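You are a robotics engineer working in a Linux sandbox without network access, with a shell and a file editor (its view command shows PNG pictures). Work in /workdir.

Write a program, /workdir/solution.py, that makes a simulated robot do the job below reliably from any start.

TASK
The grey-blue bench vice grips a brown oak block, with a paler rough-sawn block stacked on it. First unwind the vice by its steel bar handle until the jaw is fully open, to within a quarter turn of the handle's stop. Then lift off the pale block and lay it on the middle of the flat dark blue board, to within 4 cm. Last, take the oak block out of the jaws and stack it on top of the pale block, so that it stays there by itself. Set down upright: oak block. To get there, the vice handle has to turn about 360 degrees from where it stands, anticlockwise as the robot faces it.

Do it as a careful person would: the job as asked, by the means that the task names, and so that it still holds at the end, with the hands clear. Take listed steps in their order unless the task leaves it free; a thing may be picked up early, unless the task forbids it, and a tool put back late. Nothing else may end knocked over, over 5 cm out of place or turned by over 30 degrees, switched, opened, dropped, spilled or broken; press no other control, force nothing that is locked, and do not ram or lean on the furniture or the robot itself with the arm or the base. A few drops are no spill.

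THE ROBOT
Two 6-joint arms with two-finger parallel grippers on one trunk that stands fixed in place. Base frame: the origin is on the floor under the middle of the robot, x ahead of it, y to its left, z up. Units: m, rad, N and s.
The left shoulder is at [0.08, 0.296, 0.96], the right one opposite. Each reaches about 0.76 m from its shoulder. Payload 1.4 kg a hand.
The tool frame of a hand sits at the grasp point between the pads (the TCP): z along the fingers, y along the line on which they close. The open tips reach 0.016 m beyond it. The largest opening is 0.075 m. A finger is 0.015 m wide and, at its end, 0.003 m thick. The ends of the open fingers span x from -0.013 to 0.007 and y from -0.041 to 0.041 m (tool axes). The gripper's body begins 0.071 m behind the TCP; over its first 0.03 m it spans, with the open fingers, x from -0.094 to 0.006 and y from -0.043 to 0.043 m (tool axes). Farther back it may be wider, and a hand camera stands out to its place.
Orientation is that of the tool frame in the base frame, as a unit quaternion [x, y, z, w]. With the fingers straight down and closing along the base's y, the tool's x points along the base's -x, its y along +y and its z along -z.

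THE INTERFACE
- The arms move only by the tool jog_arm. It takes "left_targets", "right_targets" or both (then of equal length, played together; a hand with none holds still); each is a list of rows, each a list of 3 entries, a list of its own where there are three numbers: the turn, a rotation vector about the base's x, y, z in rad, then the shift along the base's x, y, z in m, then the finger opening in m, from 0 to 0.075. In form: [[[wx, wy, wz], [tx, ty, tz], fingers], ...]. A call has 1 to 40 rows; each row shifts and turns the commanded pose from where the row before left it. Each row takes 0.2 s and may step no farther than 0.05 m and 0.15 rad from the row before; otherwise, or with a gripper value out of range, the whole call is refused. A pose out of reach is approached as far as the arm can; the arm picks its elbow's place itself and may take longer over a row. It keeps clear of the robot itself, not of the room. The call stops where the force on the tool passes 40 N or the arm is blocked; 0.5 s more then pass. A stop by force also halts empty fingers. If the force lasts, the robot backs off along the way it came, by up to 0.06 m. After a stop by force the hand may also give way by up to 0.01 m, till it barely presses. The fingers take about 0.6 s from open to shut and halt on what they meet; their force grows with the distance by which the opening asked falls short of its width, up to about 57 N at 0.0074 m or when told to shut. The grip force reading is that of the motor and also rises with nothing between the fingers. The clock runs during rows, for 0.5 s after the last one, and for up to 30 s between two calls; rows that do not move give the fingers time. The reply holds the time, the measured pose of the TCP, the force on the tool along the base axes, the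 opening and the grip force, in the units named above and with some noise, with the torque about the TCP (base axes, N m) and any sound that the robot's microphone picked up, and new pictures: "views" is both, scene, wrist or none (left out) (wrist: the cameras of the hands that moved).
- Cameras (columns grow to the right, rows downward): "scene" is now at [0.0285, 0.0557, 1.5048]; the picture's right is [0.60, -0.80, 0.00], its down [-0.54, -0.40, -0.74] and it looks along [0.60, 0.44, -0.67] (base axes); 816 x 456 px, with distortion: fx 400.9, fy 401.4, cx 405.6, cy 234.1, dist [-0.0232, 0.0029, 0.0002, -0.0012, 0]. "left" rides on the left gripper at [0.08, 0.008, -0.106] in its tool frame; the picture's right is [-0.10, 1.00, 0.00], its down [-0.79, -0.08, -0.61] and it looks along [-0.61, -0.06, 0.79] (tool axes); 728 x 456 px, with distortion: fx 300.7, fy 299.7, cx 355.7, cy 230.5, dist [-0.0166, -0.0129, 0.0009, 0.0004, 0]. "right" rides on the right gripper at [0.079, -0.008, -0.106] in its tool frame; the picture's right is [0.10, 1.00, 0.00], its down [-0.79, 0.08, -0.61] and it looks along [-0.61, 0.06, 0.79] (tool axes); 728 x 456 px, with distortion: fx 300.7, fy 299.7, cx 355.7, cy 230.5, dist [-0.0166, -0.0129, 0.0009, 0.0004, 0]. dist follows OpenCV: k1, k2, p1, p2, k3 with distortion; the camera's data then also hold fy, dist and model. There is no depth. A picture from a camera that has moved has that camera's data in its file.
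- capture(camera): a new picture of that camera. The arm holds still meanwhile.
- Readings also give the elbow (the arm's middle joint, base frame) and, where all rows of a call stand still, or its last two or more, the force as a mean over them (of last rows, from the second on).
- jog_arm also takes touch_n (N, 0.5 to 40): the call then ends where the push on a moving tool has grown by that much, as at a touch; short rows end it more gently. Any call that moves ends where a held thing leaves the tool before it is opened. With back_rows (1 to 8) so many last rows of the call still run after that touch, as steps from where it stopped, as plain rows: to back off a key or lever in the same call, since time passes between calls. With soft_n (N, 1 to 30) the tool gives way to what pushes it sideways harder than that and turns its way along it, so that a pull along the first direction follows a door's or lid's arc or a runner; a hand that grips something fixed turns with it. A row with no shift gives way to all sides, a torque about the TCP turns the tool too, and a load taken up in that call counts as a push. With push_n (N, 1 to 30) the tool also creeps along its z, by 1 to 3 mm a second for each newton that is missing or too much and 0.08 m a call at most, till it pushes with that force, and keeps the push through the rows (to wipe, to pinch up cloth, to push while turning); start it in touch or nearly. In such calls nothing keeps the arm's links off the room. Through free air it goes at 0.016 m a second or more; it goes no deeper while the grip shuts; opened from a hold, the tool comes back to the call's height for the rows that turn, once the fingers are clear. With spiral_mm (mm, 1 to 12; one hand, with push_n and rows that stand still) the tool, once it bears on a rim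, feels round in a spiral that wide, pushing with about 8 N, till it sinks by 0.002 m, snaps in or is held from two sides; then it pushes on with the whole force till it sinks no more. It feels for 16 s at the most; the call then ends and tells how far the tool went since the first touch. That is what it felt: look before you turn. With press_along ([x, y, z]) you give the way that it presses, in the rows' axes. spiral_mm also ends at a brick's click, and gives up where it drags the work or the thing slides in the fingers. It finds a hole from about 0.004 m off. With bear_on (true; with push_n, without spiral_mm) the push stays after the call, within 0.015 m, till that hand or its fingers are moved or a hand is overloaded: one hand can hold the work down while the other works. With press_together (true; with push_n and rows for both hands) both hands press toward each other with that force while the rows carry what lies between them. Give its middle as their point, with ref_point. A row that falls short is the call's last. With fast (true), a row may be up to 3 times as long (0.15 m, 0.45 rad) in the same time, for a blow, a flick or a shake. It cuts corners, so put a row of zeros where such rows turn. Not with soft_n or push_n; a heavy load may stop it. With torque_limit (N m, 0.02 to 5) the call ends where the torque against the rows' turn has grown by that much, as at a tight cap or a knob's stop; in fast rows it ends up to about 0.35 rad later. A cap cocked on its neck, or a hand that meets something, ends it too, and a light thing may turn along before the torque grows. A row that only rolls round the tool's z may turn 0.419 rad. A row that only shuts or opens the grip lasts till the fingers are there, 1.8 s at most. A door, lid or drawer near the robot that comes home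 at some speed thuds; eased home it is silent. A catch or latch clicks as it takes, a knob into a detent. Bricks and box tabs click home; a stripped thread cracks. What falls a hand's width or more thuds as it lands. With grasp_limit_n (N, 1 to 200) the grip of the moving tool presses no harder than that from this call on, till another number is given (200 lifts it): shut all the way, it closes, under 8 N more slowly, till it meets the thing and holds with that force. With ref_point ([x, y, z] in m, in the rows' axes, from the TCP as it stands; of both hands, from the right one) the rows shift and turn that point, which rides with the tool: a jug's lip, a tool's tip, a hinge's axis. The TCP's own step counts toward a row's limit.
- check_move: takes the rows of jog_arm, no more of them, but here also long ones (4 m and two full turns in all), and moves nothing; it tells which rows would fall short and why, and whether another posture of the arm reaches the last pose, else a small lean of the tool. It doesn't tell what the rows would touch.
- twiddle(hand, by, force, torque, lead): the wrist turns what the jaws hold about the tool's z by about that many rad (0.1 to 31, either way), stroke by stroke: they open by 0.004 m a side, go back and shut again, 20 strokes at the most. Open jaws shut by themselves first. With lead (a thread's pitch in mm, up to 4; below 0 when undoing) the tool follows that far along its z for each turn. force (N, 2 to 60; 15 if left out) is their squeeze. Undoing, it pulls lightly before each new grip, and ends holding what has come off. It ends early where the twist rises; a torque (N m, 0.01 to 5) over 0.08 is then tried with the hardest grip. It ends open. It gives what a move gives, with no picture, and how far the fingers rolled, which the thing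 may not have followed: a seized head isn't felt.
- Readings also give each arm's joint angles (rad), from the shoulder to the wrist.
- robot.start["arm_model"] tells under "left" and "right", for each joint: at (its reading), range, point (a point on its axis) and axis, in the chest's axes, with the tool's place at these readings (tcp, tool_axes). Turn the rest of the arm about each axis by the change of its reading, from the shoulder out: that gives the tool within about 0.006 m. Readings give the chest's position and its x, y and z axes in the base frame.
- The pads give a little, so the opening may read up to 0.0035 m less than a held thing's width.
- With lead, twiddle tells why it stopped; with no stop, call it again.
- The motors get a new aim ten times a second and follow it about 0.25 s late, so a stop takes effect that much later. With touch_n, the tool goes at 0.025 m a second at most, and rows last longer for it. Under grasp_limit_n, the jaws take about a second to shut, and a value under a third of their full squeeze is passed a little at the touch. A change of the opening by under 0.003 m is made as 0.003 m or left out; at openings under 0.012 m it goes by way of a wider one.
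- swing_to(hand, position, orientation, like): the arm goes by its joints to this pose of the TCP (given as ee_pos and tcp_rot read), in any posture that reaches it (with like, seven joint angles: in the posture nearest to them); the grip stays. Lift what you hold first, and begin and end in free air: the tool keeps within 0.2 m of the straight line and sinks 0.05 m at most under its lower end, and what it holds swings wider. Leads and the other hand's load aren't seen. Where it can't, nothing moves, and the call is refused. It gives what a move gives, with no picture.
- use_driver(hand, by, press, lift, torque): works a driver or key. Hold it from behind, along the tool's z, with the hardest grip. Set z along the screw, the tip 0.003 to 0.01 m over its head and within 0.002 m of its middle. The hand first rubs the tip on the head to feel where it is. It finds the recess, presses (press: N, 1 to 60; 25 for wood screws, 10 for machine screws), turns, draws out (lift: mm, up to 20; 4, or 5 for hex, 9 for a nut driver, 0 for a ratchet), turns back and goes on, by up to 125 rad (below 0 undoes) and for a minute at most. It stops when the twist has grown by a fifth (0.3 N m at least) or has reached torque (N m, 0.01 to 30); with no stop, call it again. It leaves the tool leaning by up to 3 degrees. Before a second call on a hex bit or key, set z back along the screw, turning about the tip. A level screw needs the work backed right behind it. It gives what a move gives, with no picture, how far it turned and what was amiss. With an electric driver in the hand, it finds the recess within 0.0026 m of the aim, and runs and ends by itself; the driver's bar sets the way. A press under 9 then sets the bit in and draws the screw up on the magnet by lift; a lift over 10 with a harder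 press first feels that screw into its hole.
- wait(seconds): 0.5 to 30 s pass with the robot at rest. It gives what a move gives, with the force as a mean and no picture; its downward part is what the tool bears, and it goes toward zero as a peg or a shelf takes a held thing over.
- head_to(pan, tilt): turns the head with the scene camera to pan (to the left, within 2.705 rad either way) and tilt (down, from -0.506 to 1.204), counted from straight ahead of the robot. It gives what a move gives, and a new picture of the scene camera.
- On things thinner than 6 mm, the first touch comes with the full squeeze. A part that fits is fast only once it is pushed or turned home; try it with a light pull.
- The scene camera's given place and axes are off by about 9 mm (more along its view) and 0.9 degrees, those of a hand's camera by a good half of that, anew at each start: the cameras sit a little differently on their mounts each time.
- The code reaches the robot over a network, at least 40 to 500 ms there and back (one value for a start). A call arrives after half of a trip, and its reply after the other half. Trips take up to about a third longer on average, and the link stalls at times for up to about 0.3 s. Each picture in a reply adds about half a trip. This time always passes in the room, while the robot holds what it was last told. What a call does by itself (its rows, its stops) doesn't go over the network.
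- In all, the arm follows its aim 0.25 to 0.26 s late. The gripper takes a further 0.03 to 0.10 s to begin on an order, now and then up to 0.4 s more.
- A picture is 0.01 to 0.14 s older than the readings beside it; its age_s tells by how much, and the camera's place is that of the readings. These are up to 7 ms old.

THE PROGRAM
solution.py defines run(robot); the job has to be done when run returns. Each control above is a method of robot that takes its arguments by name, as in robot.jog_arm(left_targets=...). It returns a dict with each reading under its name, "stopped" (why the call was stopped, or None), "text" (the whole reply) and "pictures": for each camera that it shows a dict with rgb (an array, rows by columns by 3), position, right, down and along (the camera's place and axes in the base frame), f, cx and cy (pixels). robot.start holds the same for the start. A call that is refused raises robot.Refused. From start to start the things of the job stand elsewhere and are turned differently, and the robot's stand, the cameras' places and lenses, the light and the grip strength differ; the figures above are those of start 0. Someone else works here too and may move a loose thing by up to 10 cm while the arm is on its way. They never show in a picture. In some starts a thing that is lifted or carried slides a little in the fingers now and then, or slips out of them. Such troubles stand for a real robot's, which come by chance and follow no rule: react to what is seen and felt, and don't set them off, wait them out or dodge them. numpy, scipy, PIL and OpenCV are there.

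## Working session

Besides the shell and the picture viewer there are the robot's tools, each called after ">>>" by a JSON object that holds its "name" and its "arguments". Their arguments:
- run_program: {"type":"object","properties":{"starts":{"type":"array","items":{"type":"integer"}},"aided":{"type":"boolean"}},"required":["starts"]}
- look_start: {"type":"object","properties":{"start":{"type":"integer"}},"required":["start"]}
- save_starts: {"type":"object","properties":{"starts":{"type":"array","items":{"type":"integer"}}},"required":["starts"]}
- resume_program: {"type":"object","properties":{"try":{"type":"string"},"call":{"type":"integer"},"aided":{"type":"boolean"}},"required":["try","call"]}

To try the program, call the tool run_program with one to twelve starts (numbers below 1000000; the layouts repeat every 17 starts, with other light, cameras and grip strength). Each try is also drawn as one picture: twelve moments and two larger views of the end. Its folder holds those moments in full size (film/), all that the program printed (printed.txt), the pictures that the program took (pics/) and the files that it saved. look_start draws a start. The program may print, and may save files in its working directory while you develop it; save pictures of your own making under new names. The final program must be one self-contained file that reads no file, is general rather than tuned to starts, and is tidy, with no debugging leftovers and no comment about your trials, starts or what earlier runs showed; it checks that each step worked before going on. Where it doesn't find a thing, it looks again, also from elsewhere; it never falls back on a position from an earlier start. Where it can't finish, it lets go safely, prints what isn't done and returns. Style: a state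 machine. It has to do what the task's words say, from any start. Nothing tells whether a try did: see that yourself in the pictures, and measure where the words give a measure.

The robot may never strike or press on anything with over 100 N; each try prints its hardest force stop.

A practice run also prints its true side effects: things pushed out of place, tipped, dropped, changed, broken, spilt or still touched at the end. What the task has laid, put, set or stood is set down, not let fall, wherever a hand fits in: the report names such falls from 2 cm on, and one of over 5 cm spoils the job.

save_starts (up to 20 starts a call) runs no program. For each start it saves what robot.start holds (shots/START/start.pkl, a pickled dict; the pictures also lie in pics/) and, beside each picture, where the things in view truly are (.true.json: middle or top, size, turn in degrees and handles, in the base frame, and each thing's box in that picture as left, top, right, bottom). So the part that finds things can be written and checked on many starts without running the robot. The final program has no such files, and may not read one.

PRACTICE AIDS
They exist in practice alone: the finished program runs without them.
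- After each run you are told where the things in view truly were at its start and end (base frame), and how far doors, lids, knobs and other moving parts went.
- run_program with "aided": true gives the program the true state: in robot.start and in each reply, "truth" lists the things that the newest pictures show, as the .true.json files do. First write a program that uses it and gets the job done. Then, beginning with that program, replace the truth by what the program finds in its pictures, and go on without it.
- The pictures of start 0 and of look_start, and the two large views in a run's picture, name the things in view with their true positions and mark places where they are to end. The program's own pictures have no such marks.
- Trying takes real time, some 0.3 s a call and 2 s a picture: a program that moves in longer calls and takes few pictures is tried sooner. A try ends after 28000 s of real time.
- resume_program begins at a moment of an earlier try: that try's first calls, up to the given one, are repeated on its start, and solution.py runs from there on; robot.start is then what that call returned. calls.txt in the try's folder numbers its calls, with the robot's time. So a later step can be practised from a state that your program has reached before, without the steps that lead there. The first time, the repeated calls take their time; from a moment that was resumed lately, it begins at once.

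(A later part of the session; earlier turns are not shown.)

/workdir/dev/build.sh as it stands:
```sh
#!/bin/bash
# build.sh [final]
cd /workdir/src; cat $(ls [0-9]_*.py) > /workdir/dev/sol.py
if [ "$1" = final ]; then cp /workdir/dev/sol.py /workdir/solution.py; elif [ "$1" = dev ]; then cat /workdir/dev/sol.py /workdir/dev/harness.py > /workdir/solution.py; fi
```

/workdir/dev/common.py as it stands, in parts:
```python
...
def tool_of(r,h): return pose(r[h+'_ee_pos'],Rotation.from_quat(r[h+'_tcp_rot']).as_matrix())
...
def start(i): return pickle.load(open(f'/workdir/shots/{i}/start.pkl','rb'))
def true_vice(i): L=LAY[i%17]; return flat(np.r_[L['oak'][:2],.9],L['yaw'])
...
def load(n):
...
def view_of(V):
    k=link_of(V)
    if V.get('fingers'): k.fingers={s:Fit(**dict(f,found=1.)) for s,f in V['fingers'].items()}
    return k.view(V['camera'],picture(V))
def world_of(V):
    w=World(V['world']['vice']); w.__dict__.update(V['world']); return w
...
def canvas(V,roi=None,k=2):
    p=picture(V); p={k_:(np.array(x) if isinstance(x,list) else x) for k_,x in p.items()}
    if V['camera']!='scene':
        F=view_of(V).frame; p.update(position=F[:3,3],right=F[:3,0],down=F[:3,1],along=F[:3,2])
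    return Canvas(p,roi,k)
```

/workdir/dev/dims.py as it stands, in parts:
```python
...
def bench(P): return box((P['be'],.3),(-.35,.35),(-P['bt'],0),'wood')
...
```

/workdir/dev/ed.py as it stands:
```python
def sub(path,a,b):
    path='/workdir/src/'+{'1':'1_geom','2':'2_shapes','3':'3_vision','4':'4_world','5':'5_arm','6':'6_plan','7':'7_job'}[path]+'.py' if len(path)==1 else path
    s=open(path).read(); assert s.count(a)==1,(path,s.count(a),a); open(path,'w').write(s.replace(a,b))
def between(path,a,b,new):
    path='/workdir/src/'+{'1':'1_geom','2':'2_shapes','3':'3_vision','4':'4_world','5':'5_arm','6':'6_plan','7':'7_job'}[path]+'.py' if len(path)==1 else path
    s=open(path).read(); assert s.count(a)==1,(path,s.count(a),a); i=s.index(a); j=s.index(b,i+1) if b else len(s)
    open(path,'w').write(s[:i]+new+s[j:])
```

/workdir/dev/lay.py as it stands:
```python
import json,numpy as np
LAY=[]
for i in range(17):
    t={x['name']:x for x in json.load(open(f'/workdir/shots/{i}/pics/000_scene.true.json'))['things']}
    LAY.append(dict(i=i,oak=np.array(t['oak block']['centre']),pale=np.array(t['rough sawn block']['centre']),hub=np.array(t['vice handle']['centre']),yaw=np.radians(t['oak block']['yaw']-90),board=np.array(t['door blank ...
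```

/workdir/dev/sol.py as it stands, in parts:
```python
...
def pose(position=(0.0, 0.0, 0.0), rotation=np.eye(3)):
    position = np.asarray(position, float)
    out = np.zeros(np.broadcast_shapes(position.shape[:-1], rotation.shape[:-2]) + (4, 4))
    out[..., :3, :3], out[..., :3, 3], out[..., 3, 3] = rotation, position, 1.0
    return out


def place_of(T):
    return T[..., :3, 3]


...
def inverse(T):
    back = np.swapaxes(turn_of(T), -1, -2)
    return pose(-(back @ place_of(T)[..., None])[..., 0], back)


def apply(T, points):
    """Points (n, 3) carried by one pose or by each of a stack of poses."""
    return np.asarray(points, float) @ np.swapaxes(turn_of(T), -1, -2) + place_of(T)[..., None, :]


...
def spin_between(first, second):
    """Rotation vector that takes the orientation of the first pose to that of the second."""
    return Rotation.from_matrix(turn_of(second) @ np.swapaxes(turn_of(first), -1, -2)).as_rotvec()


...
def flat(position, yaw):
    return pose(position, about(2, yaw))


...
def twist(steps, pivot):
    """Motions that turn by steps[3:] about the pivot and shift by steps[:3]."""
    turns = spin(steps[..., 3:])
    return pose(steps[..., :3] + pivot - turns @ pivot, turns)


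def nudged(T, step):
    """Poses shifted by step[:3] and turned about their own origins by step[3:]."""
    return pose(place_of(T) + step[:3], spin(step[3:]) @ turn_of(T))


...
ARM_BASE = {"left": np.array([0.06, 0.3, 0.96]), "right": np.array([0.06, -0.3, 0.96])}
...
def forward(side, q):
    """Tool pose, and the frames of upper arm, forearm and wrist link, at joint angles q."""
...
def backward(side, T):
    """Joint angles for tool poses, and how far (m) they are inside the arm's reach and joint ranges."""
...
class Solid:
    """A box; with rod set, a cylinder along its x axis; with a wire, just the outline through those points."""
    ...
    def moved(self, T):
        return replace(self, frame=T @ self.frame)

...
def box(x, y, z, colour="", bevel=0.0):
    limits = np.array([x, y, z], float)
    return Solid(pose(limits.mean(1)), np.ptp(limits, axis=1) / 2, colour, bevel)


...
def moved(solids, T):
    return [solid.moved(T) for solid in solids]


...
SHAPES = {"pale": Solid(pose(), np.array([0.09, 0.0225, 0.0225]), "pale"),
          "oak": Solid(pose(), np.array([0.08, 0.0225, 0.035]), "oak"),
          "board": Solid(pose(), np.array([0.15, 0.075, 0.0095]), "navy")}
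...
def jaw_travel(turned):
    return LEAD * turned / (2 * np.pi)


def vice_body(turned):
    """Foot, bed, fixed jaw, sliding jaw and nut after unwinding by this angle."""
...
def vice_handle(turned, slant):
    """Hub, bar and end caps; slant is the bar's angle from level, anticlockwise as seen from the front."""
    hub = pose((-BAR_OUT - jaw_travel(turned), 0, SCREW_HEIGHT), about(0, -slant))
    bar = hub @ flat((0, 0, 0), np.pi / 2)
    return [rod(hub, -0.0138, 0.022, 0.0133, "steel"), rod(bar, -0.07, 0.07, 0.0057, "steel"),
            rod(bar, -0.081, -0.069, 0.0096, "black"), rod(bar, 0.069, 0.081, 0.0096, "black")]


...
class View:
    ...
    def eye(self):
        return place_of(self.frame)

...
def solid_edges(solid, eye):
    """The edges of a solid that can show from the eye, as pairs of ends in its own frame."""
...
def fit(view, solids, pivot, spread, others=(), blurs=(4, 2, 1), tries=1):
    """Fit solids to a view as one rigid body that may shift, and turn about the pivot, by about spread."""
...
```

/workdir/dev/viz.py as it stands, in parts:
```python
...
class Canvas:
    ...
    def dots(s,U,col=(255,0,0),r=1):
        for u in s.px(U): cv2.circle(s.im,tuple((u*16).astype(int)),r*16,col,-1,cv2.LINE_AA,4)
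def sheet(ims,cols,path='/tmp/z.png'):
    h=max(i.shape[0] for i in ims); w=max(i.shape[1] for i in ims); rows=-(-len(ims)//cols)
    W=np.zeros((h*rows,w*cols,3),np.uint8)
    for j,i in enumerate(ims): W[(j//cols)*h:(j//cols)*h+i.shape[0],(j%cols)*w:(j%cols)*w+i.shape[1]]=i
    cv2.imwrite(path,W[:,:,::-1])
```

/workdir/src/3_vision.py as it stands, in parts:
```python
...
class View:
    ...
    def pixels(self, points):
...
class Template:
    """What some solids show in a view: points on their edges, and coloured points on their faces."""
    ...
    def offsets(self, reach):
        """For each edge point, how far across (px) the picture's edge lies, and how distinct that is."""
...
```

View /tmp/z.png

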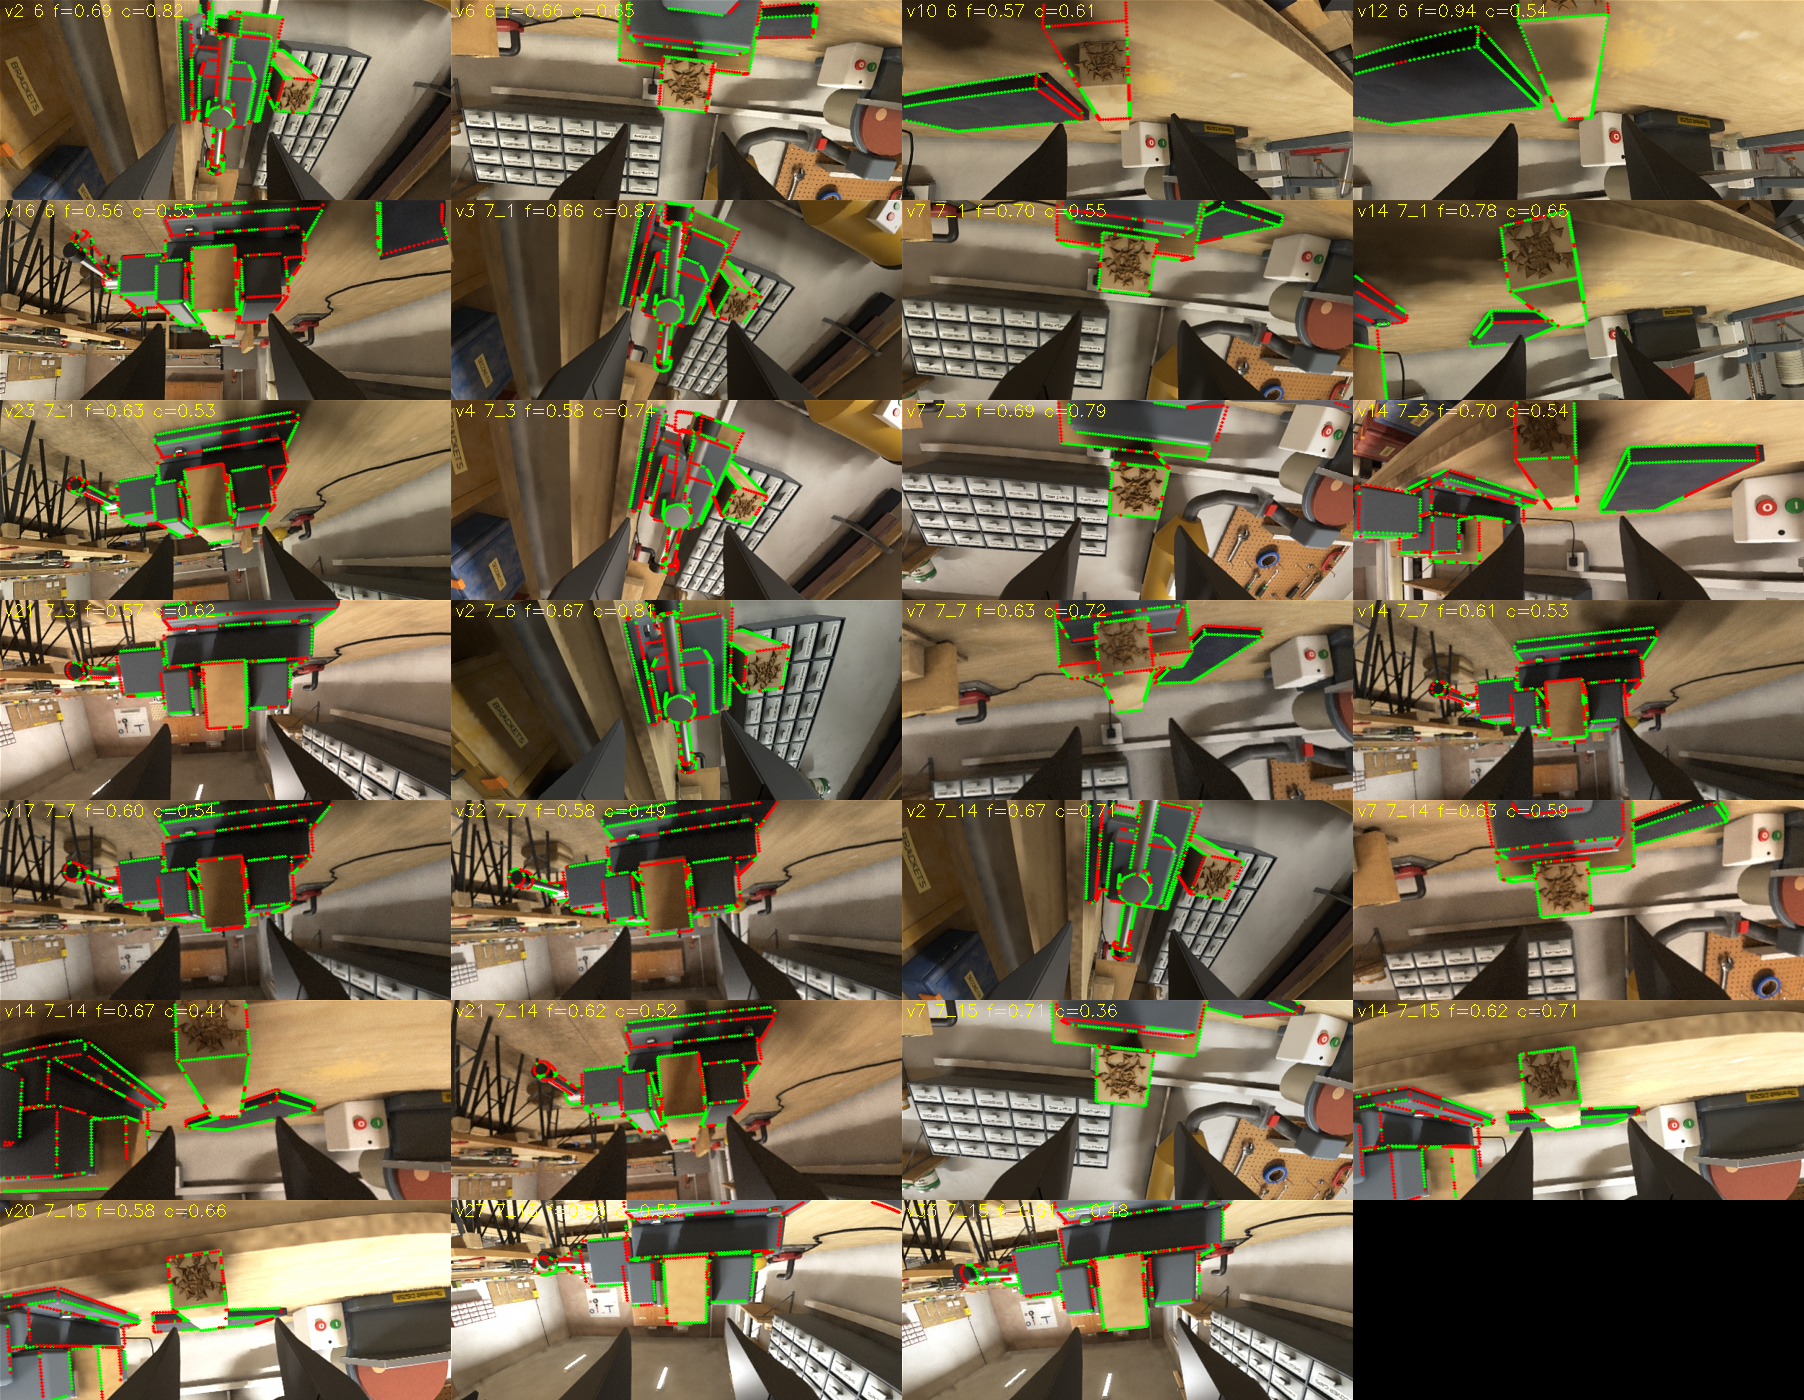

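```bash
cd /workdir && cat > dev/bench_run.py <<'E'
import sys; sys.path.insert(0,'/workdir/dev')
from common import *
rng=np.random.default_rng(1); last=None; errs=[]; t0=time.time()
for run,i,M,fo in pickle.load(open('/workdir/dev/bench.pkl','rb')):
    if run!=last: L=load(run); last=run
    V=L['views'][i]; v=view_of(V); F=[f for f in L['fits'] if f['view']==i][0]; S=moved([Solid(**s) for s in F['solids']],M); p=F['pivot']; o=[]
    for k in range(4):
        D=twist(rng.normal(size=6)*([.01]*3+[.045]*3),p)
        f=fit(v,moved(S,D),p,[.012]*3+[.05]*3,(),(10,5,2),10); E=f.motion@D
        e=np.linalg.norm(apply(E,[p])[0]-p)*1000; a=np.degrees(np.linalg.norm(spin_between(pose(),E))); o.append(f'{e:4.1f}/{a:.1f}/{f.found:.2f}'); errs.append(e)
    print(run,i,f'{fo:.2f}',*o,flush=True)
print(np.percentile(errs,[50,90,95,100]),(time.time()-t0)/len(errs))
E
python dev/bench_run.py; cat /tmp/fv.py
```

```text
6 2 0.69  0.1/0.0/0.69  0.1/0.0/0.69  0.0/0.0/0.69  0.1/0.0/0.69
6 6 0.66  7.0/1.4/0.57  0.4/0.1/0.67  3.2/1.0/0.60  0.1/0.0/0.66
6 10 0.57 38.0/2.6/0.45  4.0/0.9/0.52  4.4/1.0/0.55 11.2/2.0/0.49
6 12 0.94  0.0/0.0/0.94  0.0/0.0/0.94  0.0/0.0/0.94  0.0/0.0/0.94
6 16 0.56  3.1/1.5/0.55  1.8/1.6/0.54 10.4/2.5/0.54  0.8/1.1/0.57
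7_1 3 0.66  0.1/0.1/0.66  0.0/0.0/0.66  0.1/0.1/0.66  0.1/0.0/0.66
7_1 7 0.70  0.0/0.0/0.69  0.1/0.0/0.71  0.0/0.0/0.70  2.9/0.9/0.70
7_1 14 0.78  0.0/0.0/0.79  0.0/0.0/0.79  0.0/0.0/0.78  0.0/0.0/0.79
7_1 23 0.63  0.6/0.2/0.64  0.9/0.3/0.63  0.4/0.1/0.64  0.4/0.1/0.63
7_3 4 0.58  0.1/0.0/0.58  0.0/0.0/0.58  0.1/0.0/0.59  0.1/0.0/0.59
7_3 7 0.69  0.2/0.3/0.69  0.1/0.1/0.67  1.8/1.7/0.69  1.4/1.2/0.72
7_3 14 0.70  0.1/0.0/0.70  1.0/0.3/0.70  4.0/0.3/0.72  4.0/0.3/0.72
7_3 21 0.57  6.0/1.0/0.61  5.4/2.9/0.58  6.0/2.4/0.57  5.7/3.0/0.57
7_6 2 0.67  0.1/0.1/0.69  0.1/0.1/0.69  0.0/0.0/0.67  0.1/0.1/0.68
7_7 7 0.63  0.1/0.0/0.63  0.0/0.0/0.64  0.0/0.0/0.63  0.0/0.0/0.63
7_7 14 0.61  2.4/0.7/0.60  4.2/0.6/0.57  0.5/0.2/0.62  4.0/0.3/0.58
7_7 17 0.60  1.1/0.4/0.59  8.9/3.3/0.53  9.3/2.3/0.53  1.3/0.4/0.61
7_7 32 0.58  0.6/0.3/0.61  0.8/0.3/0.61  0.1/0.1/0.57  6.7/0.6/0.48
7_14 2 0.67  0.0/0.0/0.66  0.1/0.1/0.66  0.1/0.1/0.66  0.0/0.0/0.66
7_14 7 0.63  9.0/1.2/0.59  8.2/0.6/0.57  0.0/0.0/0.63  0.1/0.0/0.63
7_14 14 0.67  0.1/0.1/0.68  0.0/0.0/0.66  0.1/0.0/0.67  0.0/0.0/0.66
7_14 21 0.62  2.0/0.8/0.61  0.7/0.4/0.60  3.1/1.0/0.61  0.6/0.7/0.62
7_15 7 0.71  0.9/0.3/0.70  7.3/1.9/0.66  3.0/1.6/0.70  7.2/1.8/0.67
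7_15 14 0.62  0.2/0.0/0.62  0.1/0.0/0.62  0.0/0.0/0.62  0.1/0.0/0.62
7_15 20 0.58  6.0/1.1/0.58  3.4/0.7/0.57  5.9/1.1/0.58  6.1/1.0/0.59
7_15 27 0.56  9.4/5.2/0.54  8.9/3.9/0.53  4.5/2.9/0.58  8.3/2.3/0.45
7_15 33 0.61 14.6/7.2/0.55  4.4/3.1/0.63  5.4/1.7/0.54  6.0/4.5/0.59
[ 0.534  7.56   9.174 37.975] 1.5054586353125397
import sys; sys.path.insert(0,'/workdir/dev')
from plans import *
import sol
f0=sol.best_fit
def bf(*a,**k):
    r=f0(*a,**k); print(f'[{r[1].found:.2f} {r[1].colour:.2f} {r[1].edges} {r[1].merit:.2f}]',end=' '); return r
sol.best_fit=bf
for i in map(int,sys.argv[1:]):
    r=R(); r.start=start(i); link=Link(r); v=link.view('scene',r.start['pictures']['scene']); t=time.time()
    print(i,end=' '); V=find_vice(v); e=step_between(true_vice(i),V) if V is not None else np.zeros(6)
    print((e[:3]*1000).round(),np.degrees(e[5]).round(1),f'{time.time()-t:.1f}s',end=' ')
    w=World(V); w.refit_vice(v); e=step_between(true_vice(i),w.vice); print((e[:3]*1000).round(),np.degrees(e[5]).round(1),np.degrees(w.slant).round(),end=' ')
    t=time.time(); ok=w.locate(v,'board'); print('board',ok and ((place_of(w.places['board'])-LAY[i%17]['board']-e[:3])*1000).round(),f'{time.time()-t:.1f}s',end=' ')
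    arms=[Arm(link,s) for s in ARM_BASE]; t=time.time()
    for a in arms:
        P=free_way(a,a.at_joints(PARKED[a.side]),w.obstacles()); (h,hr),(l,lr)=arm_balls(a,P,OPEN); print(len(P),((gaps(h,w.obstacles())-hr).min()*1000).round(),end=' ')
    print(f'{time.time()-t:.1f}s',flush=True)
```

```bash
cd /workdir && cat > /tmp/h.py <<'E'
import sys; sys.path.insert(0,'/workdir/dev')
from common import *
B={(r,i):M for r,i,M,_ in pickle.load(open('/workdir/dev/bench.pkl','rb'))}
ims=[]
for run,i in (('7_15',33),('7_3',21),('7_1',23),('7_14',21)):
    L=load(run); V=L['views'][i]; v=view_of(V); F=[f for f in L['fits'] if f['view']==i][0]; S=moved([Solid(**s) for s in F['solids']],B[run,i])
    c=canvas(V,(200,0,550,235),2.6); c.im=(255*(c.im/255.)**.65).astype(np.uint8); T=Template(v,S); off,w=T.offsets(2.0); ok=w*(np.abs(off)<1.2)>.5; U=v.pixels(T.points)
    c.dots(U[ok],(0,255,0)); c.dots(U[~ok],(255,0,0)); ims.append(c.im)
    w=world_of(V); print(run,np.degrees(w.turned),place_of(inverse(w.vice)@w.places['oak']),V['truth']['oak']['centre']-LAY[int(run[2:])]['oak'])
sheet(ims,2)
E
python /tmp/h.py
```

```text
7_15 380.5439003830072 [-0.003  0.002  0.099] [ 0.    -0.002  0.   ]
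7_3 376.02365181458356 [0.002 0.001 0.097] [0. 0. 0.]
7_1 379.4580429290734 [-0.002  0.003  0.098] [0.    0.001 0.   ]
7_14 378.82264642534756 [0.001 0.004 0.097] [0. 0. 0.]
```

View /tmp/z.png

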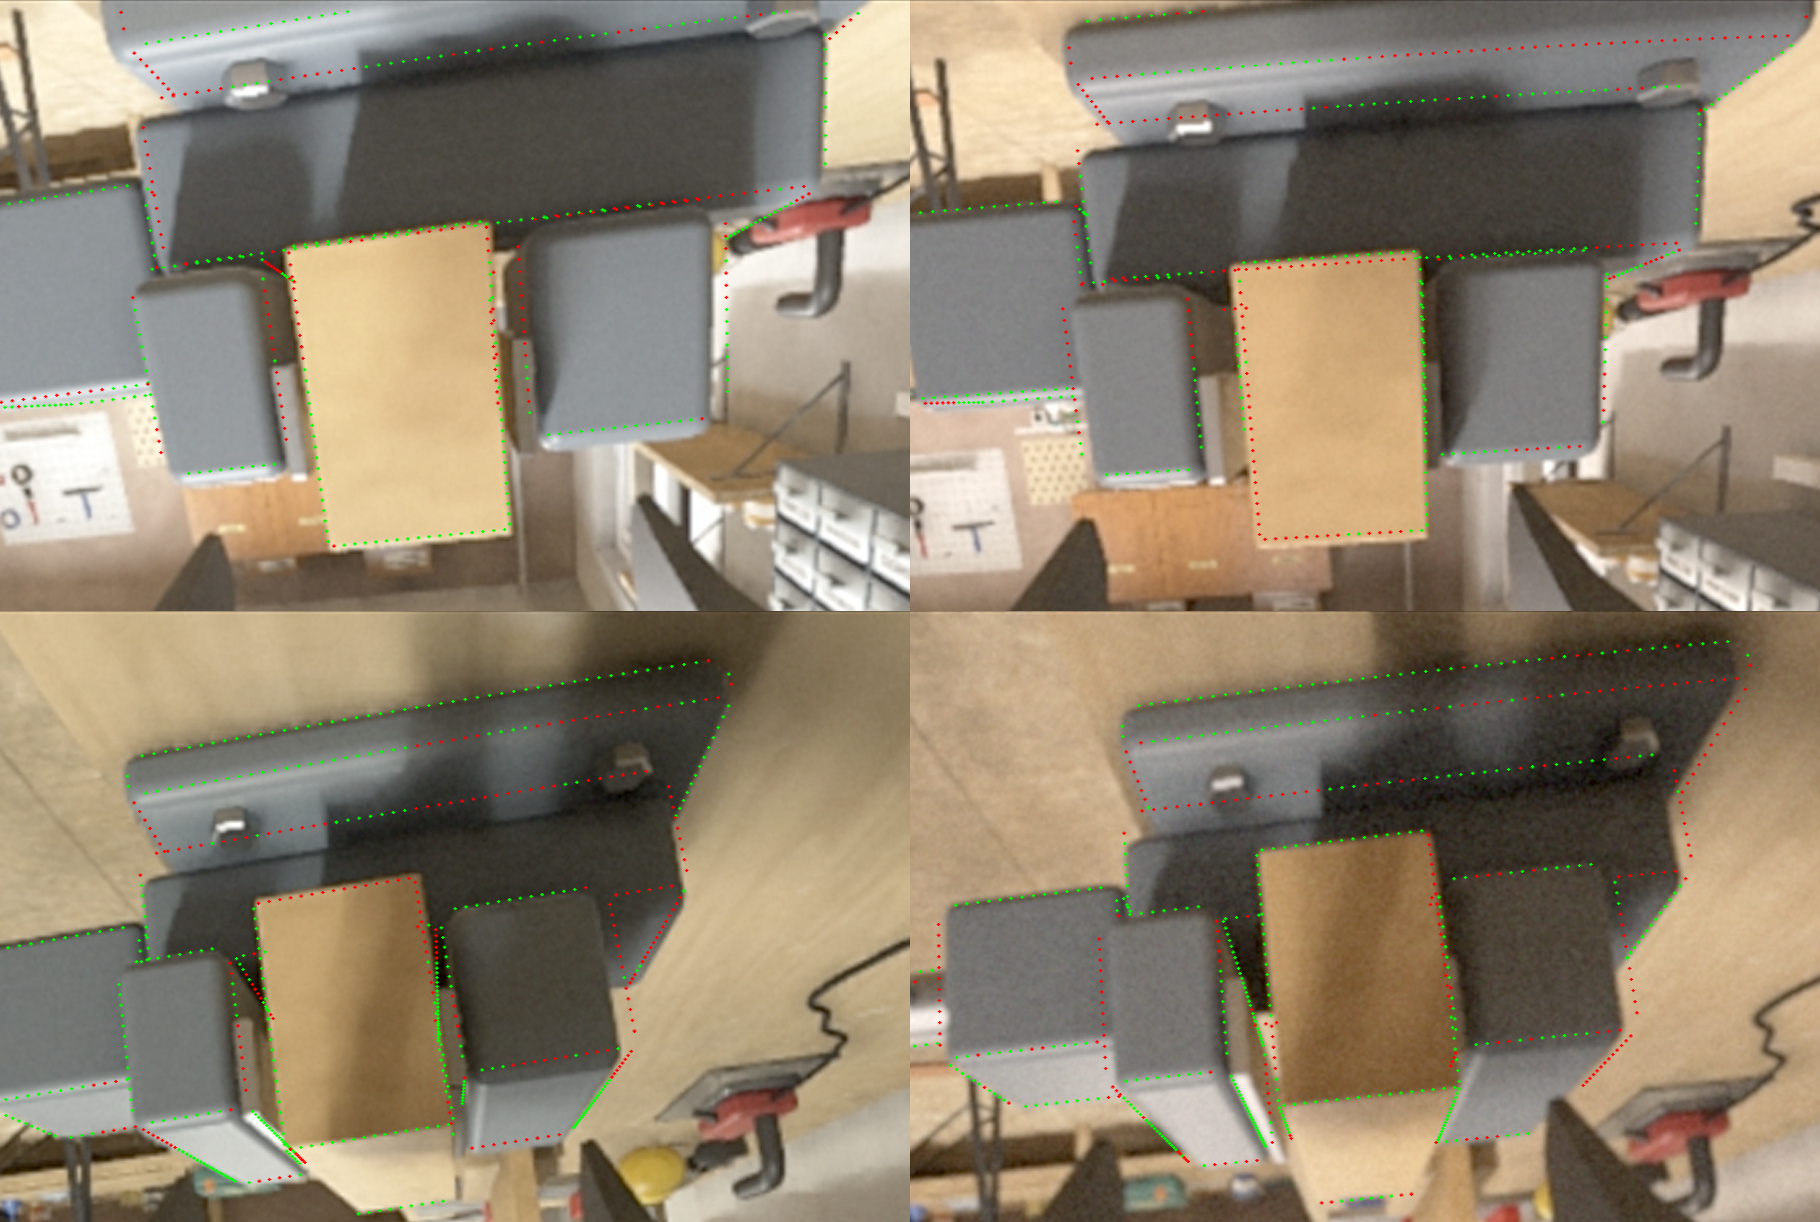

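```bash
cd /workdir && cat > dev/dims2.py <<'E'
import sys; sys.path.insert(0,'/workdir/dev')
from common import *
import sol
CASES={'6':[2,3,4,6,16,1],'7_1':[2,3,4,7,23,1],'7_3':[2,3,4,7,14,21,1],'7_6':[2,1],'7_7':[2,4,7,14,17,1],'7_14':[2,3,7,14,21,1],'7_15':[2,3,7,14,27,33,36,1]}
B={(r,i):M for r,i,M,_ in pickle.load(open('/workdir/dev/bench.pkl','rb'))}
# x0 x1 halfy z0 z1 bevel
P0=np.array([[-.06,.125,.071,0,.015,.004],[-.068,.111,.045,.015,.059,.005],[.0265,.08,.06,.06,.114,.005],[-.064,-.0265,.06,.06,.114,.005],[-.129,-.064,.03,.031,.089,.005]])
def body(P,turned):
    o=jaw_travel(turned); return [box((p[0]-o*(k>2),p[1]-o*(k>2)),(-p[2],p[2]),(p[3],p[4]),'blue',p[5]) for k,p in enumerate(P)]
data=[]
for run,vs in CASES.items():
    L=load(run); i0=int((run+'_0').split('_')[1]); tv=true_vice(i0)
    for i in vs:
        V=L['views'][i]; v=view_of(V); tr=V['truth']; turned=np.radians(360.2-tr['handle']['now']) if abs(tr['handle']['now'])>7 or True else 0
        w=world_of(V)
        if V['state']=='UNWIND': turned=w.turned
        elif V['state']=='PICK': turned=2*np.pi
        blocks=[SHAPES['oak'].moved(inverse(tv)@flat(tr['oak']['centre'],np.radians(tr['oak']['yaw'])))]
        if tr['pale']['centre'][2]>1.04: blocks.append(SHAPES['pale'].moved(inverse(tv)@flat(tr['pale']['centre'],np.radians(tr['pale']['yaw']+90))))
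        if V['camera']=='scene': G=w.vice; pv=place_of(G); sp=[.01]*3+[.02]*3
        else:
            F=[f for f in L['fits'] if f['view']==i][0]; G=B.get((run,i),F['result']['motion'])@F['solids'][0]['frame']@inverse(vice_body(0)[0].frame) if False else B.get((run,i),F['result']['motion'])@F['solids'][0]['frame']@pose((-.0325,0,-.0075)); pv=F['pivot']; sp=[.005]*3+[.02]*3
        rest=blocks+vice_handle(turned,w.slant if V['state']!='PICK' else 0.)
        f=fit(v,moved(body(P0,turned)+rest,G),pv,sp,(),(4,2,1),8); v.layers.clear(); v.__dict__.pop('distances'); v.__dict__.pop('likeness')
        data.append(dict(n=f'{run}:{i}',v=v,G=f.motion@G,rest=rest,turned=turned,pv=pv))
P=P0.copy(); nP=P.size
for it,reach in enumerate((5,5,4,4,4,3,3,3,2.5,2.5,2,2)):
    N=nP+6*len(data); H=np.zeros((N,N)); g=np.zeros(N); fo=[]
    for j,d in enumerate(data):
        v=d['v']; S=moved(body(P,d['turned'])+d['rest'],d['G']); good=tot=0
        for k,s in enumerate(S[:5+len(d['rest'])-4]):
            t=Template(v,[s],[o for o in S if o is not s])
            if len(t.points)<3: continue
            off,w=t.offsets(reach); u=v.pixels(t.points); J=np.zeros((len(u),N))
            for m in range(6): J[:,nP+6*j+m]=((v.pixels(apply(twist(np.eye(6)[m]*(1e-4 if m<3 else 5e-4),d['pv']),t.points))-u)*t.across).sum(1)*100
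            if k<5:
                E=[apply(s.frame,e) for e in solid_edges(s,v.eye)]; A=np.array([e[0] for e in E]); Dv=np.array([e[1]-e[0] for e in E])
                tt=np.einsum('pej,ej->pe',t.points[:,None]-A,Dv)/(Dv**2).sum(1); which=np.linalg.norm(t.points[:,None]-A-tt[...,None]*Dv,axis=-1).argmin(1); tt=tt[np.arange(len(u)),which]
                for m in range(6):
                    P2=P.copy(); P2[k,m]+=1e-5; s2=body(P2,d['turned'])[k].moved(d['G']); E2=[apply(s2.frame,e) for e in solid_edges(s2,v.eye)]
                    if len(E2)!=len(E): continue
                    E2=np.array(E2)[which]; J[:,6*k+m]=((v.pixels(E2[:,0]+tt[:,None]*(E2[:,1]-E2[:,0]))-u)*t.across).sum(1)/1e-5*.001
            tr=(.1 if k<5 else .2)*w/(1+(off/(.4*reach))**2)**2; H+=J.T*tr@J; g+=J.T*tr@off; good+=np.sum(w*(abs(off)<1.2)); tot+=len(w)
        fo.append(good/tot)
    pr=np.r_[np.full(nP,.25),np.ones(N-nP)]; pr[3]=1e6; H+=np.diag(pr); g[:nP]-=pr[:nP]*(P-P0).ravel()*1000; x=np.linalg.solve(H,g)
    P+=x[:nP].reshape(P.shape)*.001
    for j,d in enumerate(data): d['G']=twist(x[nP+6*j:][:6]*([.01]*3+[.05]*3),d['pv'])@d['G']
    print(reach,np.mean(fo).round(3))
print((P*1000).round(1)); print((np.sqrt(np.diag(np.linalg.inv(H)))[:nP]).reshape(P.shape).round(1)); print({d['n']:round(f,2) for d,f in zip(data,fo)})
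E
python dev/dims2.py
```

```text
5 0.636
5 0.664
4 0.704
4 0.72
4 0.727
3 0.744
3 0.746
3 0.747
2.5 0.751
2.5 0.751
2 0.755
2 0.753
[[ -60.8  121.5   70.7   -0.    16.5    5.7]
 [ -67.1  109.7   45.5   16.7   59.6    4.9]
 [  25.8   77.4   59.2   59.2  112.9    6.1]
 [ -61.9  -27.3   60.2   59.6  114.5    5.4]
 [-126.3  -62.8   29.7   28.9   88.5    4.8]]
[[0.4 0.6 0.4 0.  0.3 0.7]
 [0.4 0.6 0.5 0.2 0.4 1. ]
 [0.4 0.5 0.9 0.4 0.5 1.2]
 [0.3 0.3 0.2 0.3 0.2 0.8]
 [0.4 0.4 0.2 0.2 0.2 0.7]]
{'6:2': np.float32(0.82), '6:3': np.float32(0.74), '6:4': np.float32(0.75), '6:6': np.float32(0.82), '6:16': np.float32(0.75), '6:1': np.float32(0.84), '7_1:2': np.float32(0.75), '7_1:3': np.float32(0.7), '7_1:4': np.float32(0.64), '7_1:7': np.float32(0.76), '7_1:23': np.float32(0.78), '7_1:1': np.float32(0.93), '7_3:2': np.float32(0.77), '7_3:3': np.float32(0.7), '7_3:4': np.float32(0.7), '7_3:7': np.float32(0.8), '7_3:14': np.float32(0.62), '7_3:21': np.float32(0.66), '7_3:1': np.float32(0.88), '7_6:2': np.float32(0.71), '7_6:1': np.float32(0.96), '7_7:2': np.float32(0.78), '7_7:4': np.float32(0.77), '7_7:7': np.float32(0.78), '7_7:14': np.float32(0.76), '7_7:17': np.float32(0.67), '7_7:1': np.float32(0.82), '7_14:2': np.float32(0.75), '7_14:3': np.float32(0.74), '7_14:7': np.float32(0.66), '7_14:14': np.float32(0.71), '7_14:21': np.float32(0.72), '7_14:1': np.float32(0.84), '7_15:2': np.float32(0.76), '7_15:3': np.float32(0.71), '7_15:7': np.float32(0.77), '7_15:14': np.float32(0.63), '7_15:27': np.float32(0.63), '7_15:33': np.float32(0.72), '7_15:36': np.float32(0.68), '7_15:1': np.float32(0.91)}
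```

```bash
cd /workdir && cat > /tmp/e.py <<'E'
import sys; sys.path.insert(0,'/workdir/dev')
from ed import *
between('2','    return [box((-0.06, 0.125)','def vice_handle','''    return [box((-0.061, 0.1215), (-0.071, 0.071), (0.0, 0.0165), "blue", 0.0055),
            box((-0.067, 0.11), (-0.0455, 0.0455), (0.0165, 0.0595), "blue", 0.005),
            box((0.026, 0.0775), (-0.06, 0.06), (0.0595, 0.1135), "blue", 0.006),
            box((-0.062 - out, -0.027 - out), (-0.06, 0.06), (0.0595, 0.1145), "blue", 0.0055),
            box((-0.1265 - out, -0.0625 - out), (-0.03, 0.03), (0.029, 0.0885), "blue", 0.005)]


''')
E
python /tmp/e.py && bash dev/build.sh && python /tmp/fv.py $(seq 0 19)
```

```text
0 [0.78 0.77 307 0.63] [ 2.  1. -3.] 0.2 2.7s [ 2.  1. -5.] -0.0 0.0 [0.00 0.00 0 0.00] [1.00 0.76 49 0.64] board [1. 6. 1.] 0.8s 24 17.0 17 185.0 1.1s
1 [0.86 0.69 326 0.64] [  3. -20.   3.] -0.9 2.7s [  3. -21.   2.] -1.2 0.0 [0.00 0.00 0 0.00] [1.00 0.83 46 0.67] board [6. 2. 1.] 0.8s 22 6.0 17 185.0 1.1s
2 [0.90 0.67 320 0.66] [ 13.   7. -15.] -0.7 2.8s [ 14.   7. -18.] -0.8 0.0 [0.00 0.00 0 0.00] [0.79 0.09 76 0.24] board False 0.9s 21 35.0 17 185.0 1.1s
3 [0.88 0.61 253 0.60] [-15.  -2. -15.] 0.6 3.1s [-10.  -2. -21.] 0.1 0.0 [0.00 0.00 0 0.00] [0.54 0.42 76 0.27] board False 0.9s 21 21.0 17 185.0 1.1s
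4 [0.93 0.61 256 0.63] [-7. -8. 15.] -1.5 2.9s [-3. -8. 12.] -1.2 0.0 [0.00 0.00 0 0.00] [0.82 0.78 91 0.60] board [3. 3. 3.] 0.9s 28 2.0 17 171.0 1.1s
5 [0.88 0.70 346 0.67] [-24.  -3. -16.] 0.6 2.9s [-24.  -5. -20.] -0.3 0.0 [0.00 0.00 0 0.00] [1.00 0.77 43 0.62] board [-6.  1.  1.] 0.8s 21 9.0 17 185.0 1.1s
6 [0.96 0.72 224 0.72] [  4.   1. -22.] 1.1 2.9s [  6.   1. -26.] 0.9 0.0 [0.00 0.00 0 0.00] [0.99 0.61 99 0.63] board [-3.  4. -1.] 0.8s 22 97.0 17 104.0 0.0s
7 [0.84 0.71 359 0.65] [  7.   4. -23.] 0.5 2.7s [  5.   2. -24.] 0.2 0.0 [0.00 0.00 0 0.00] [0.93 0.63 103 0.60] board [-1.  3. -1.] 0.8s 17 105.0 17 186.0 0.0s
8 [0.89 0.65 318 0.64] [ -1.  -9. -14.] 0.2 2.7s [  1. -10. -17.] 0.3 0.0 [0.00 0.00 0 0.00] [0.46 0.25 122 0.20] board False 0.8s 21 20.0 17 185.0 1.0s
9 [0.88 0.69 290 0.65] [  9.  23. -22.] 1.6 2.5s [ 10.  23. -26.] 1.4 0.0 [0.00 0.00 0 0.00] [1.00 0.77 78 0.71] board [-12.   4.   2.] 0.7s 17 116.0 17 186.0 0.0s
10 [0.88 0.63 271 0.62] [-0. -0.  3.] -0.0 2.9s [ 1. -0. -0.] -0.0 0.0 [0.00 0.00 0 0.00] [0.75 0.62 60 0.44] board [1. 3. 1.] 0.8s 21 14.0 17 186.0 1.1s
11 [0.91 0.67 290 0.67] [  2.   1. -15.] -0.4 3.0s [  1.   0. -16.] -0.7 0.0 [0.00 0.00 0 0.00] [0.49 0.51 74 0.27] board False 0.8s 24 28.0 17 185.0 1.1s
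12 [0.83 0.71 329 0.64] [ 6. -7. 15.] -1.6 2.7s [ 7. -6. 14.] -1.3 0.0 [0.00 0.00 0 0.00] [0.90 0.72 84 0.62] board [14.  3.  1.] 0.7s 17 67.0 17 186.0 0.0s
13 [0.85 0.66 305 0.62] [ -2. -19.  -5.] -0.7 2.8s [  1. -20.  -7.] -2.0 0.0 [0.00 0.00 0 0.00] [0.73 0.00 117 0.19] board False 0.8s 19 46.0 17 186.0 1.1s
14 [0.87 0.63 276 0.61] [ 11. -17.  -5.] 0.6 2.9s [ 12. -20.  -6.] -0.1 0.0 [0.00 0.00 0 0.00] [0.63 0.04 84 0.18] board False 0.8s 25 9.0 17 185.0 1.1s
15 [0.91 0.61 277 0.62] [-1. -4.  1.] 1.0 3.0s [ 5. -7. -4.] 0.1 0.0 [0.00 0.00 0 0.00] [1.00 0.70 69 0.65] board [-3.  5. -0.] 0.9s 21 14.0 17 180.0 1.2s
16 [0.84 0.68 349 0.62] [ 14.  -4. -22.] 0.8 3.1s [ 11.  -7. -22.] 0.2 0.0 [0.00 0.00 0 0.00] [0.50 0.58 49 0.27] board False 0.9s 21 33.0 17 185.0 1.1s
17 [0.83 0.76 279 0.65] [-4.  7. -1.] 0.4 3.0s [-3.  6. -5.] 0.1 0.0 [0.00 0.00 0 0.00] [0.46 0.34 91 0.21] board False 0.9s 24 15.0 17 185.0 1.1s
18 [0.87 0.66 279 0.63] [ 5. -6. -6.] -0.0 2.8s [ 6. -7. -8.] 0.3 0.0 [0.00 0.00 0 0.00] [1.00 0.79 41 0.63] board [5. 5. 0.] 0.9s 21 18.0 17 185.0 1.1s
19 [0.88 0.63 291 0.62] [15. 14. -8.] 0.7 3.0s [15. 14. -9.] 0.5 0.0 [0.00 0.00 0 0.00] [0.62 0.11 51 0.18] board False 0.9s 22 29.0 17 186.0 1.1s
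```

```bash
cd /workdir && cat > dev/fric.py <<'E'
import sys; sys.path.insert(0,'/workdir/dev')
from common import *
rows=[]
for run in sys.argv[1:]:
    L=load(run); s=start(int(L['dir'].split('start')[-1])) if int(L['dir'].split('start')[-1])<20 else L['views'][0]['readings']
    cmd={h:tool_of(s,h) for h in ARM_BASE}; ok={h:True for h in ARM_BASE}; play={h:np.zeros(6) for h in ARM_BASE}
    for control,a,r in L['calls']:
        if control!='jog_arm': continue
        h='left' if 'left_targets' in a else 'right'; Q=[backward(h,cmd[h])[0]]
        for w,t,o in a[h+'_targets']: cmd[h]=nudged(cmd[h],np.r_[t,w]); Q.append(backward(h,cmd[h])[0])
        f=np.array([0.0045,0.011,0.0095,0.008,0.009,0.005])
        for d in np.diff(Q,axis=0): play[h]=np.clip(play[h]+d,-f,f)
        if r['stopped'] or 'out of reach' in r['text']: ok[h]=False; cmd[h]=tool_of(r,h); continue
        if ok[h] and r[h+'_width']>.07:
            q=backward(h,tool_of(r,h))[0]; T,fr=forward(h,q)
            H=lambda q:apply(forward(h,q)[0],[(-.04,0,-.12)])[...,0,2]; lever=(H(q+1e-4*np.eye(6))-H(q))/1e-4
            rows.append((Q[-1]-q,play[h]/f,lever,backward(h,cmd[h])[1],len(Q)-1))
lag,pl,lev=[np.array([x[k] for x in rows]) for k in range(3)]; m=np.array([x[3] for x in rows])>.002
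print(m.sum())
for j in range(6):
    A=np.c_[pl[m,j],lev[m,j]]; c=np.linalg.lstsq(A,lag[m,j],rcond=None)[0]; res=lag[m,j]-A@c
    print(j,(c*1000).round(1),'raw sd',(lag[m,j].std()*1000).round(1),'res sd',(res.std()*1000).round(1),'mad',(np.median(abs(res))*1000).round(1),'max',(abs(res).max()*1000).round(1),'lever',abs(lev[m,j]).mean().round(2))
E
python dev/fric.py 6 7_1 7_3 7_14 7_15; python dev/show.py 7_6 | tail -32 | cut -c1-220
```

```text
208
0 [5.9 0. ] raw sd 9.8 res sd 7.8 mad 3.5 max 37.5 lever 0.0
1 [ 12.4 -10.8] raw sd 20.7 res sd 17.2 mad 7.2 max 80.4 lever 0.4
2 [ 5.9 -0.6] raw sd 10.6 res sd 9.2 mad 5.0 max 28.3 lever 0.29
3 [ 13.  105.1] raw sd 31.4 res sd 29.2 mad 13.3 max 125.2 lever 0.09
4 [  6.4 132.6] raw sd 10.0 res sd 7.9 mad 5.2 max 29.2 lever 0.01
5 [  4.5 578.4] raw sd 7.9 res sd 6.2 mad 4.1 max 22.6 lever 0.0
 #28 unwind/travel r n=4 t=79.1 p=[0.406 -0.033 0.990] e=[-6 -16 50] [7 -4 -5] w=0.075 F=[3.6, -2.1, 0.6] m=24
 !! None ['right hand out of reach, approached as far as the arm can: row 1 (row 1: the arm would meet the other arm; short by 0.012 m and 0.035 rad)'
unwind: the right arm stopped: out of reach
 -> RECOVER cpu=1.5 turned=195 slant=195 lbias=[-1 4 21][-2.2 -2 -1.5] rbias=[-1 4 21][0 0 0]
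== RECOVER
 #29 recover/free_hand/let_go r n=2 t=80.4 p=[0.406 -0.033 0.990] e=[0 0 0] [0 0 0] w=0.075 F=[4.2, -1.3, 0.7] m=20
 #30 free_hand/let_go/hold r n=1 t=81.5 p=[0.406 -0.033 0.990] e=[0 0 0] [0 0 0] w=0.075 F=[3.7, -2.2, 0.7] m=20
 #31 free_hand/let_go/move r n=5 t=82.6 p=[0.406 -0.033 0.990] e=[50 -4 3] [0 0 0] w=0.075 F=[4.1, -1.6, 1.1] m=2
 !! None ['right hand out of reach, approached as far as the arm can: row 1 (row 1: the arm would meet the other arm; short by 0.011 m and 0.0 rad)']
recover: the right arm stopped: out of reach
 -> RECOVER cpu=0.0 turned=195 slant=195 lbias=[-1 4 21][-2.2 -2 -1.5] rbias=[-1 4 21][0 0 0]
== RECOVER
 -> UNWIND cpu=0.0 turned=195 slant=195 lbias=[-1 4 21][-2.2 -2 -1.5] rbias=[-1 4 21][0 0 0]
== UNWIND
 #32 unwind/travel r n=3 t=85.1 p=[0.406 -0.033 0.990] e=[-6 -15 50] [7 -4 -5] w=0.075 F=[3.5, -2.3, 1.8] m=24
 !! None ['right hand out of reach, approached as far as the arm can: row 1 (row 1: the arm would meet the other arm; short by 0.017 m and 0.052 rad)'
unwind: the right arm stopped: out of reach
 -> RECOVER cpu=1.5 turned=195 slant=195 lbias=[-1 4 21][-2.2 -2 -1.5] rbias=[-1 4 21][0 0 0]
== RECOVER
 #33 recover/free_hand/let_go r n=2 t=86.4 p=[0.406 -0.033 0.990] e=[0 0 0] [0 0 0] w=0.075 F=[4.0, -0.6, 1.0] m=20
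 #34 free_hand/let_go/hold r n=1 t=87.5 p=[0.406 -0.033 0.990] e=[0 0 0] [0 0 0] w=0.075 F=[3.9, -1.0, 1.7] m=20
 #35 free_hand/let_go/move r n=6 t=88.6 p=[0.406 -0.033 0.990] e=[50 -4 3] [0 0 0] w=0.075 F=[3.9, -2.5, -0.4] m=4
 !! None ['right hand out of reach, approached as far as the arm can: row 1 (row 1: the arm would meet the other arm; short by 0.008 m and 0.0 rad)']
recover: the right arm stopped: out of reach
 -> RECOVER cpu=0.0 turned=195 slant=195 lbias=[-1 4 21][-2.2 -2 -1.5] rbias=[-1 4 21][0 0 0]
== GIVE_UP
 #36 give_up/park/travel l n=39 t=91.4 p=[0.404 -0.027 0.921] e=[199 -605 -330] [-85 -61 -30] w=0.075 F=[-0.1, -2.8, -2.2] m=77
 !! None ['left hand out of reach, approached as far as the arm can: row 2 (row 2: the arm would meet the other arm; short by 0.011 m and 0.052 rad)']
give_up: the left arm stopped: out of reach
Not done: unwind the vice; lay the pale block on the board; stack the oak block on it.
 -> END cpu=1.5 turned=195 slant=195 lbias=[-1 4 21][-2.2 -2 -1.5] rbias=[-1 4 21][0 0 0]
 STATES SUR UNW UNW REC REC UNW REC REC UNW REC REC UNW REC REC UNW REC GIV | troubles: ['the right arm stopped: out of reach', 'the right arm stopped: out of reach', 'the right arm stopped: out of reach', 'the right arm
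```

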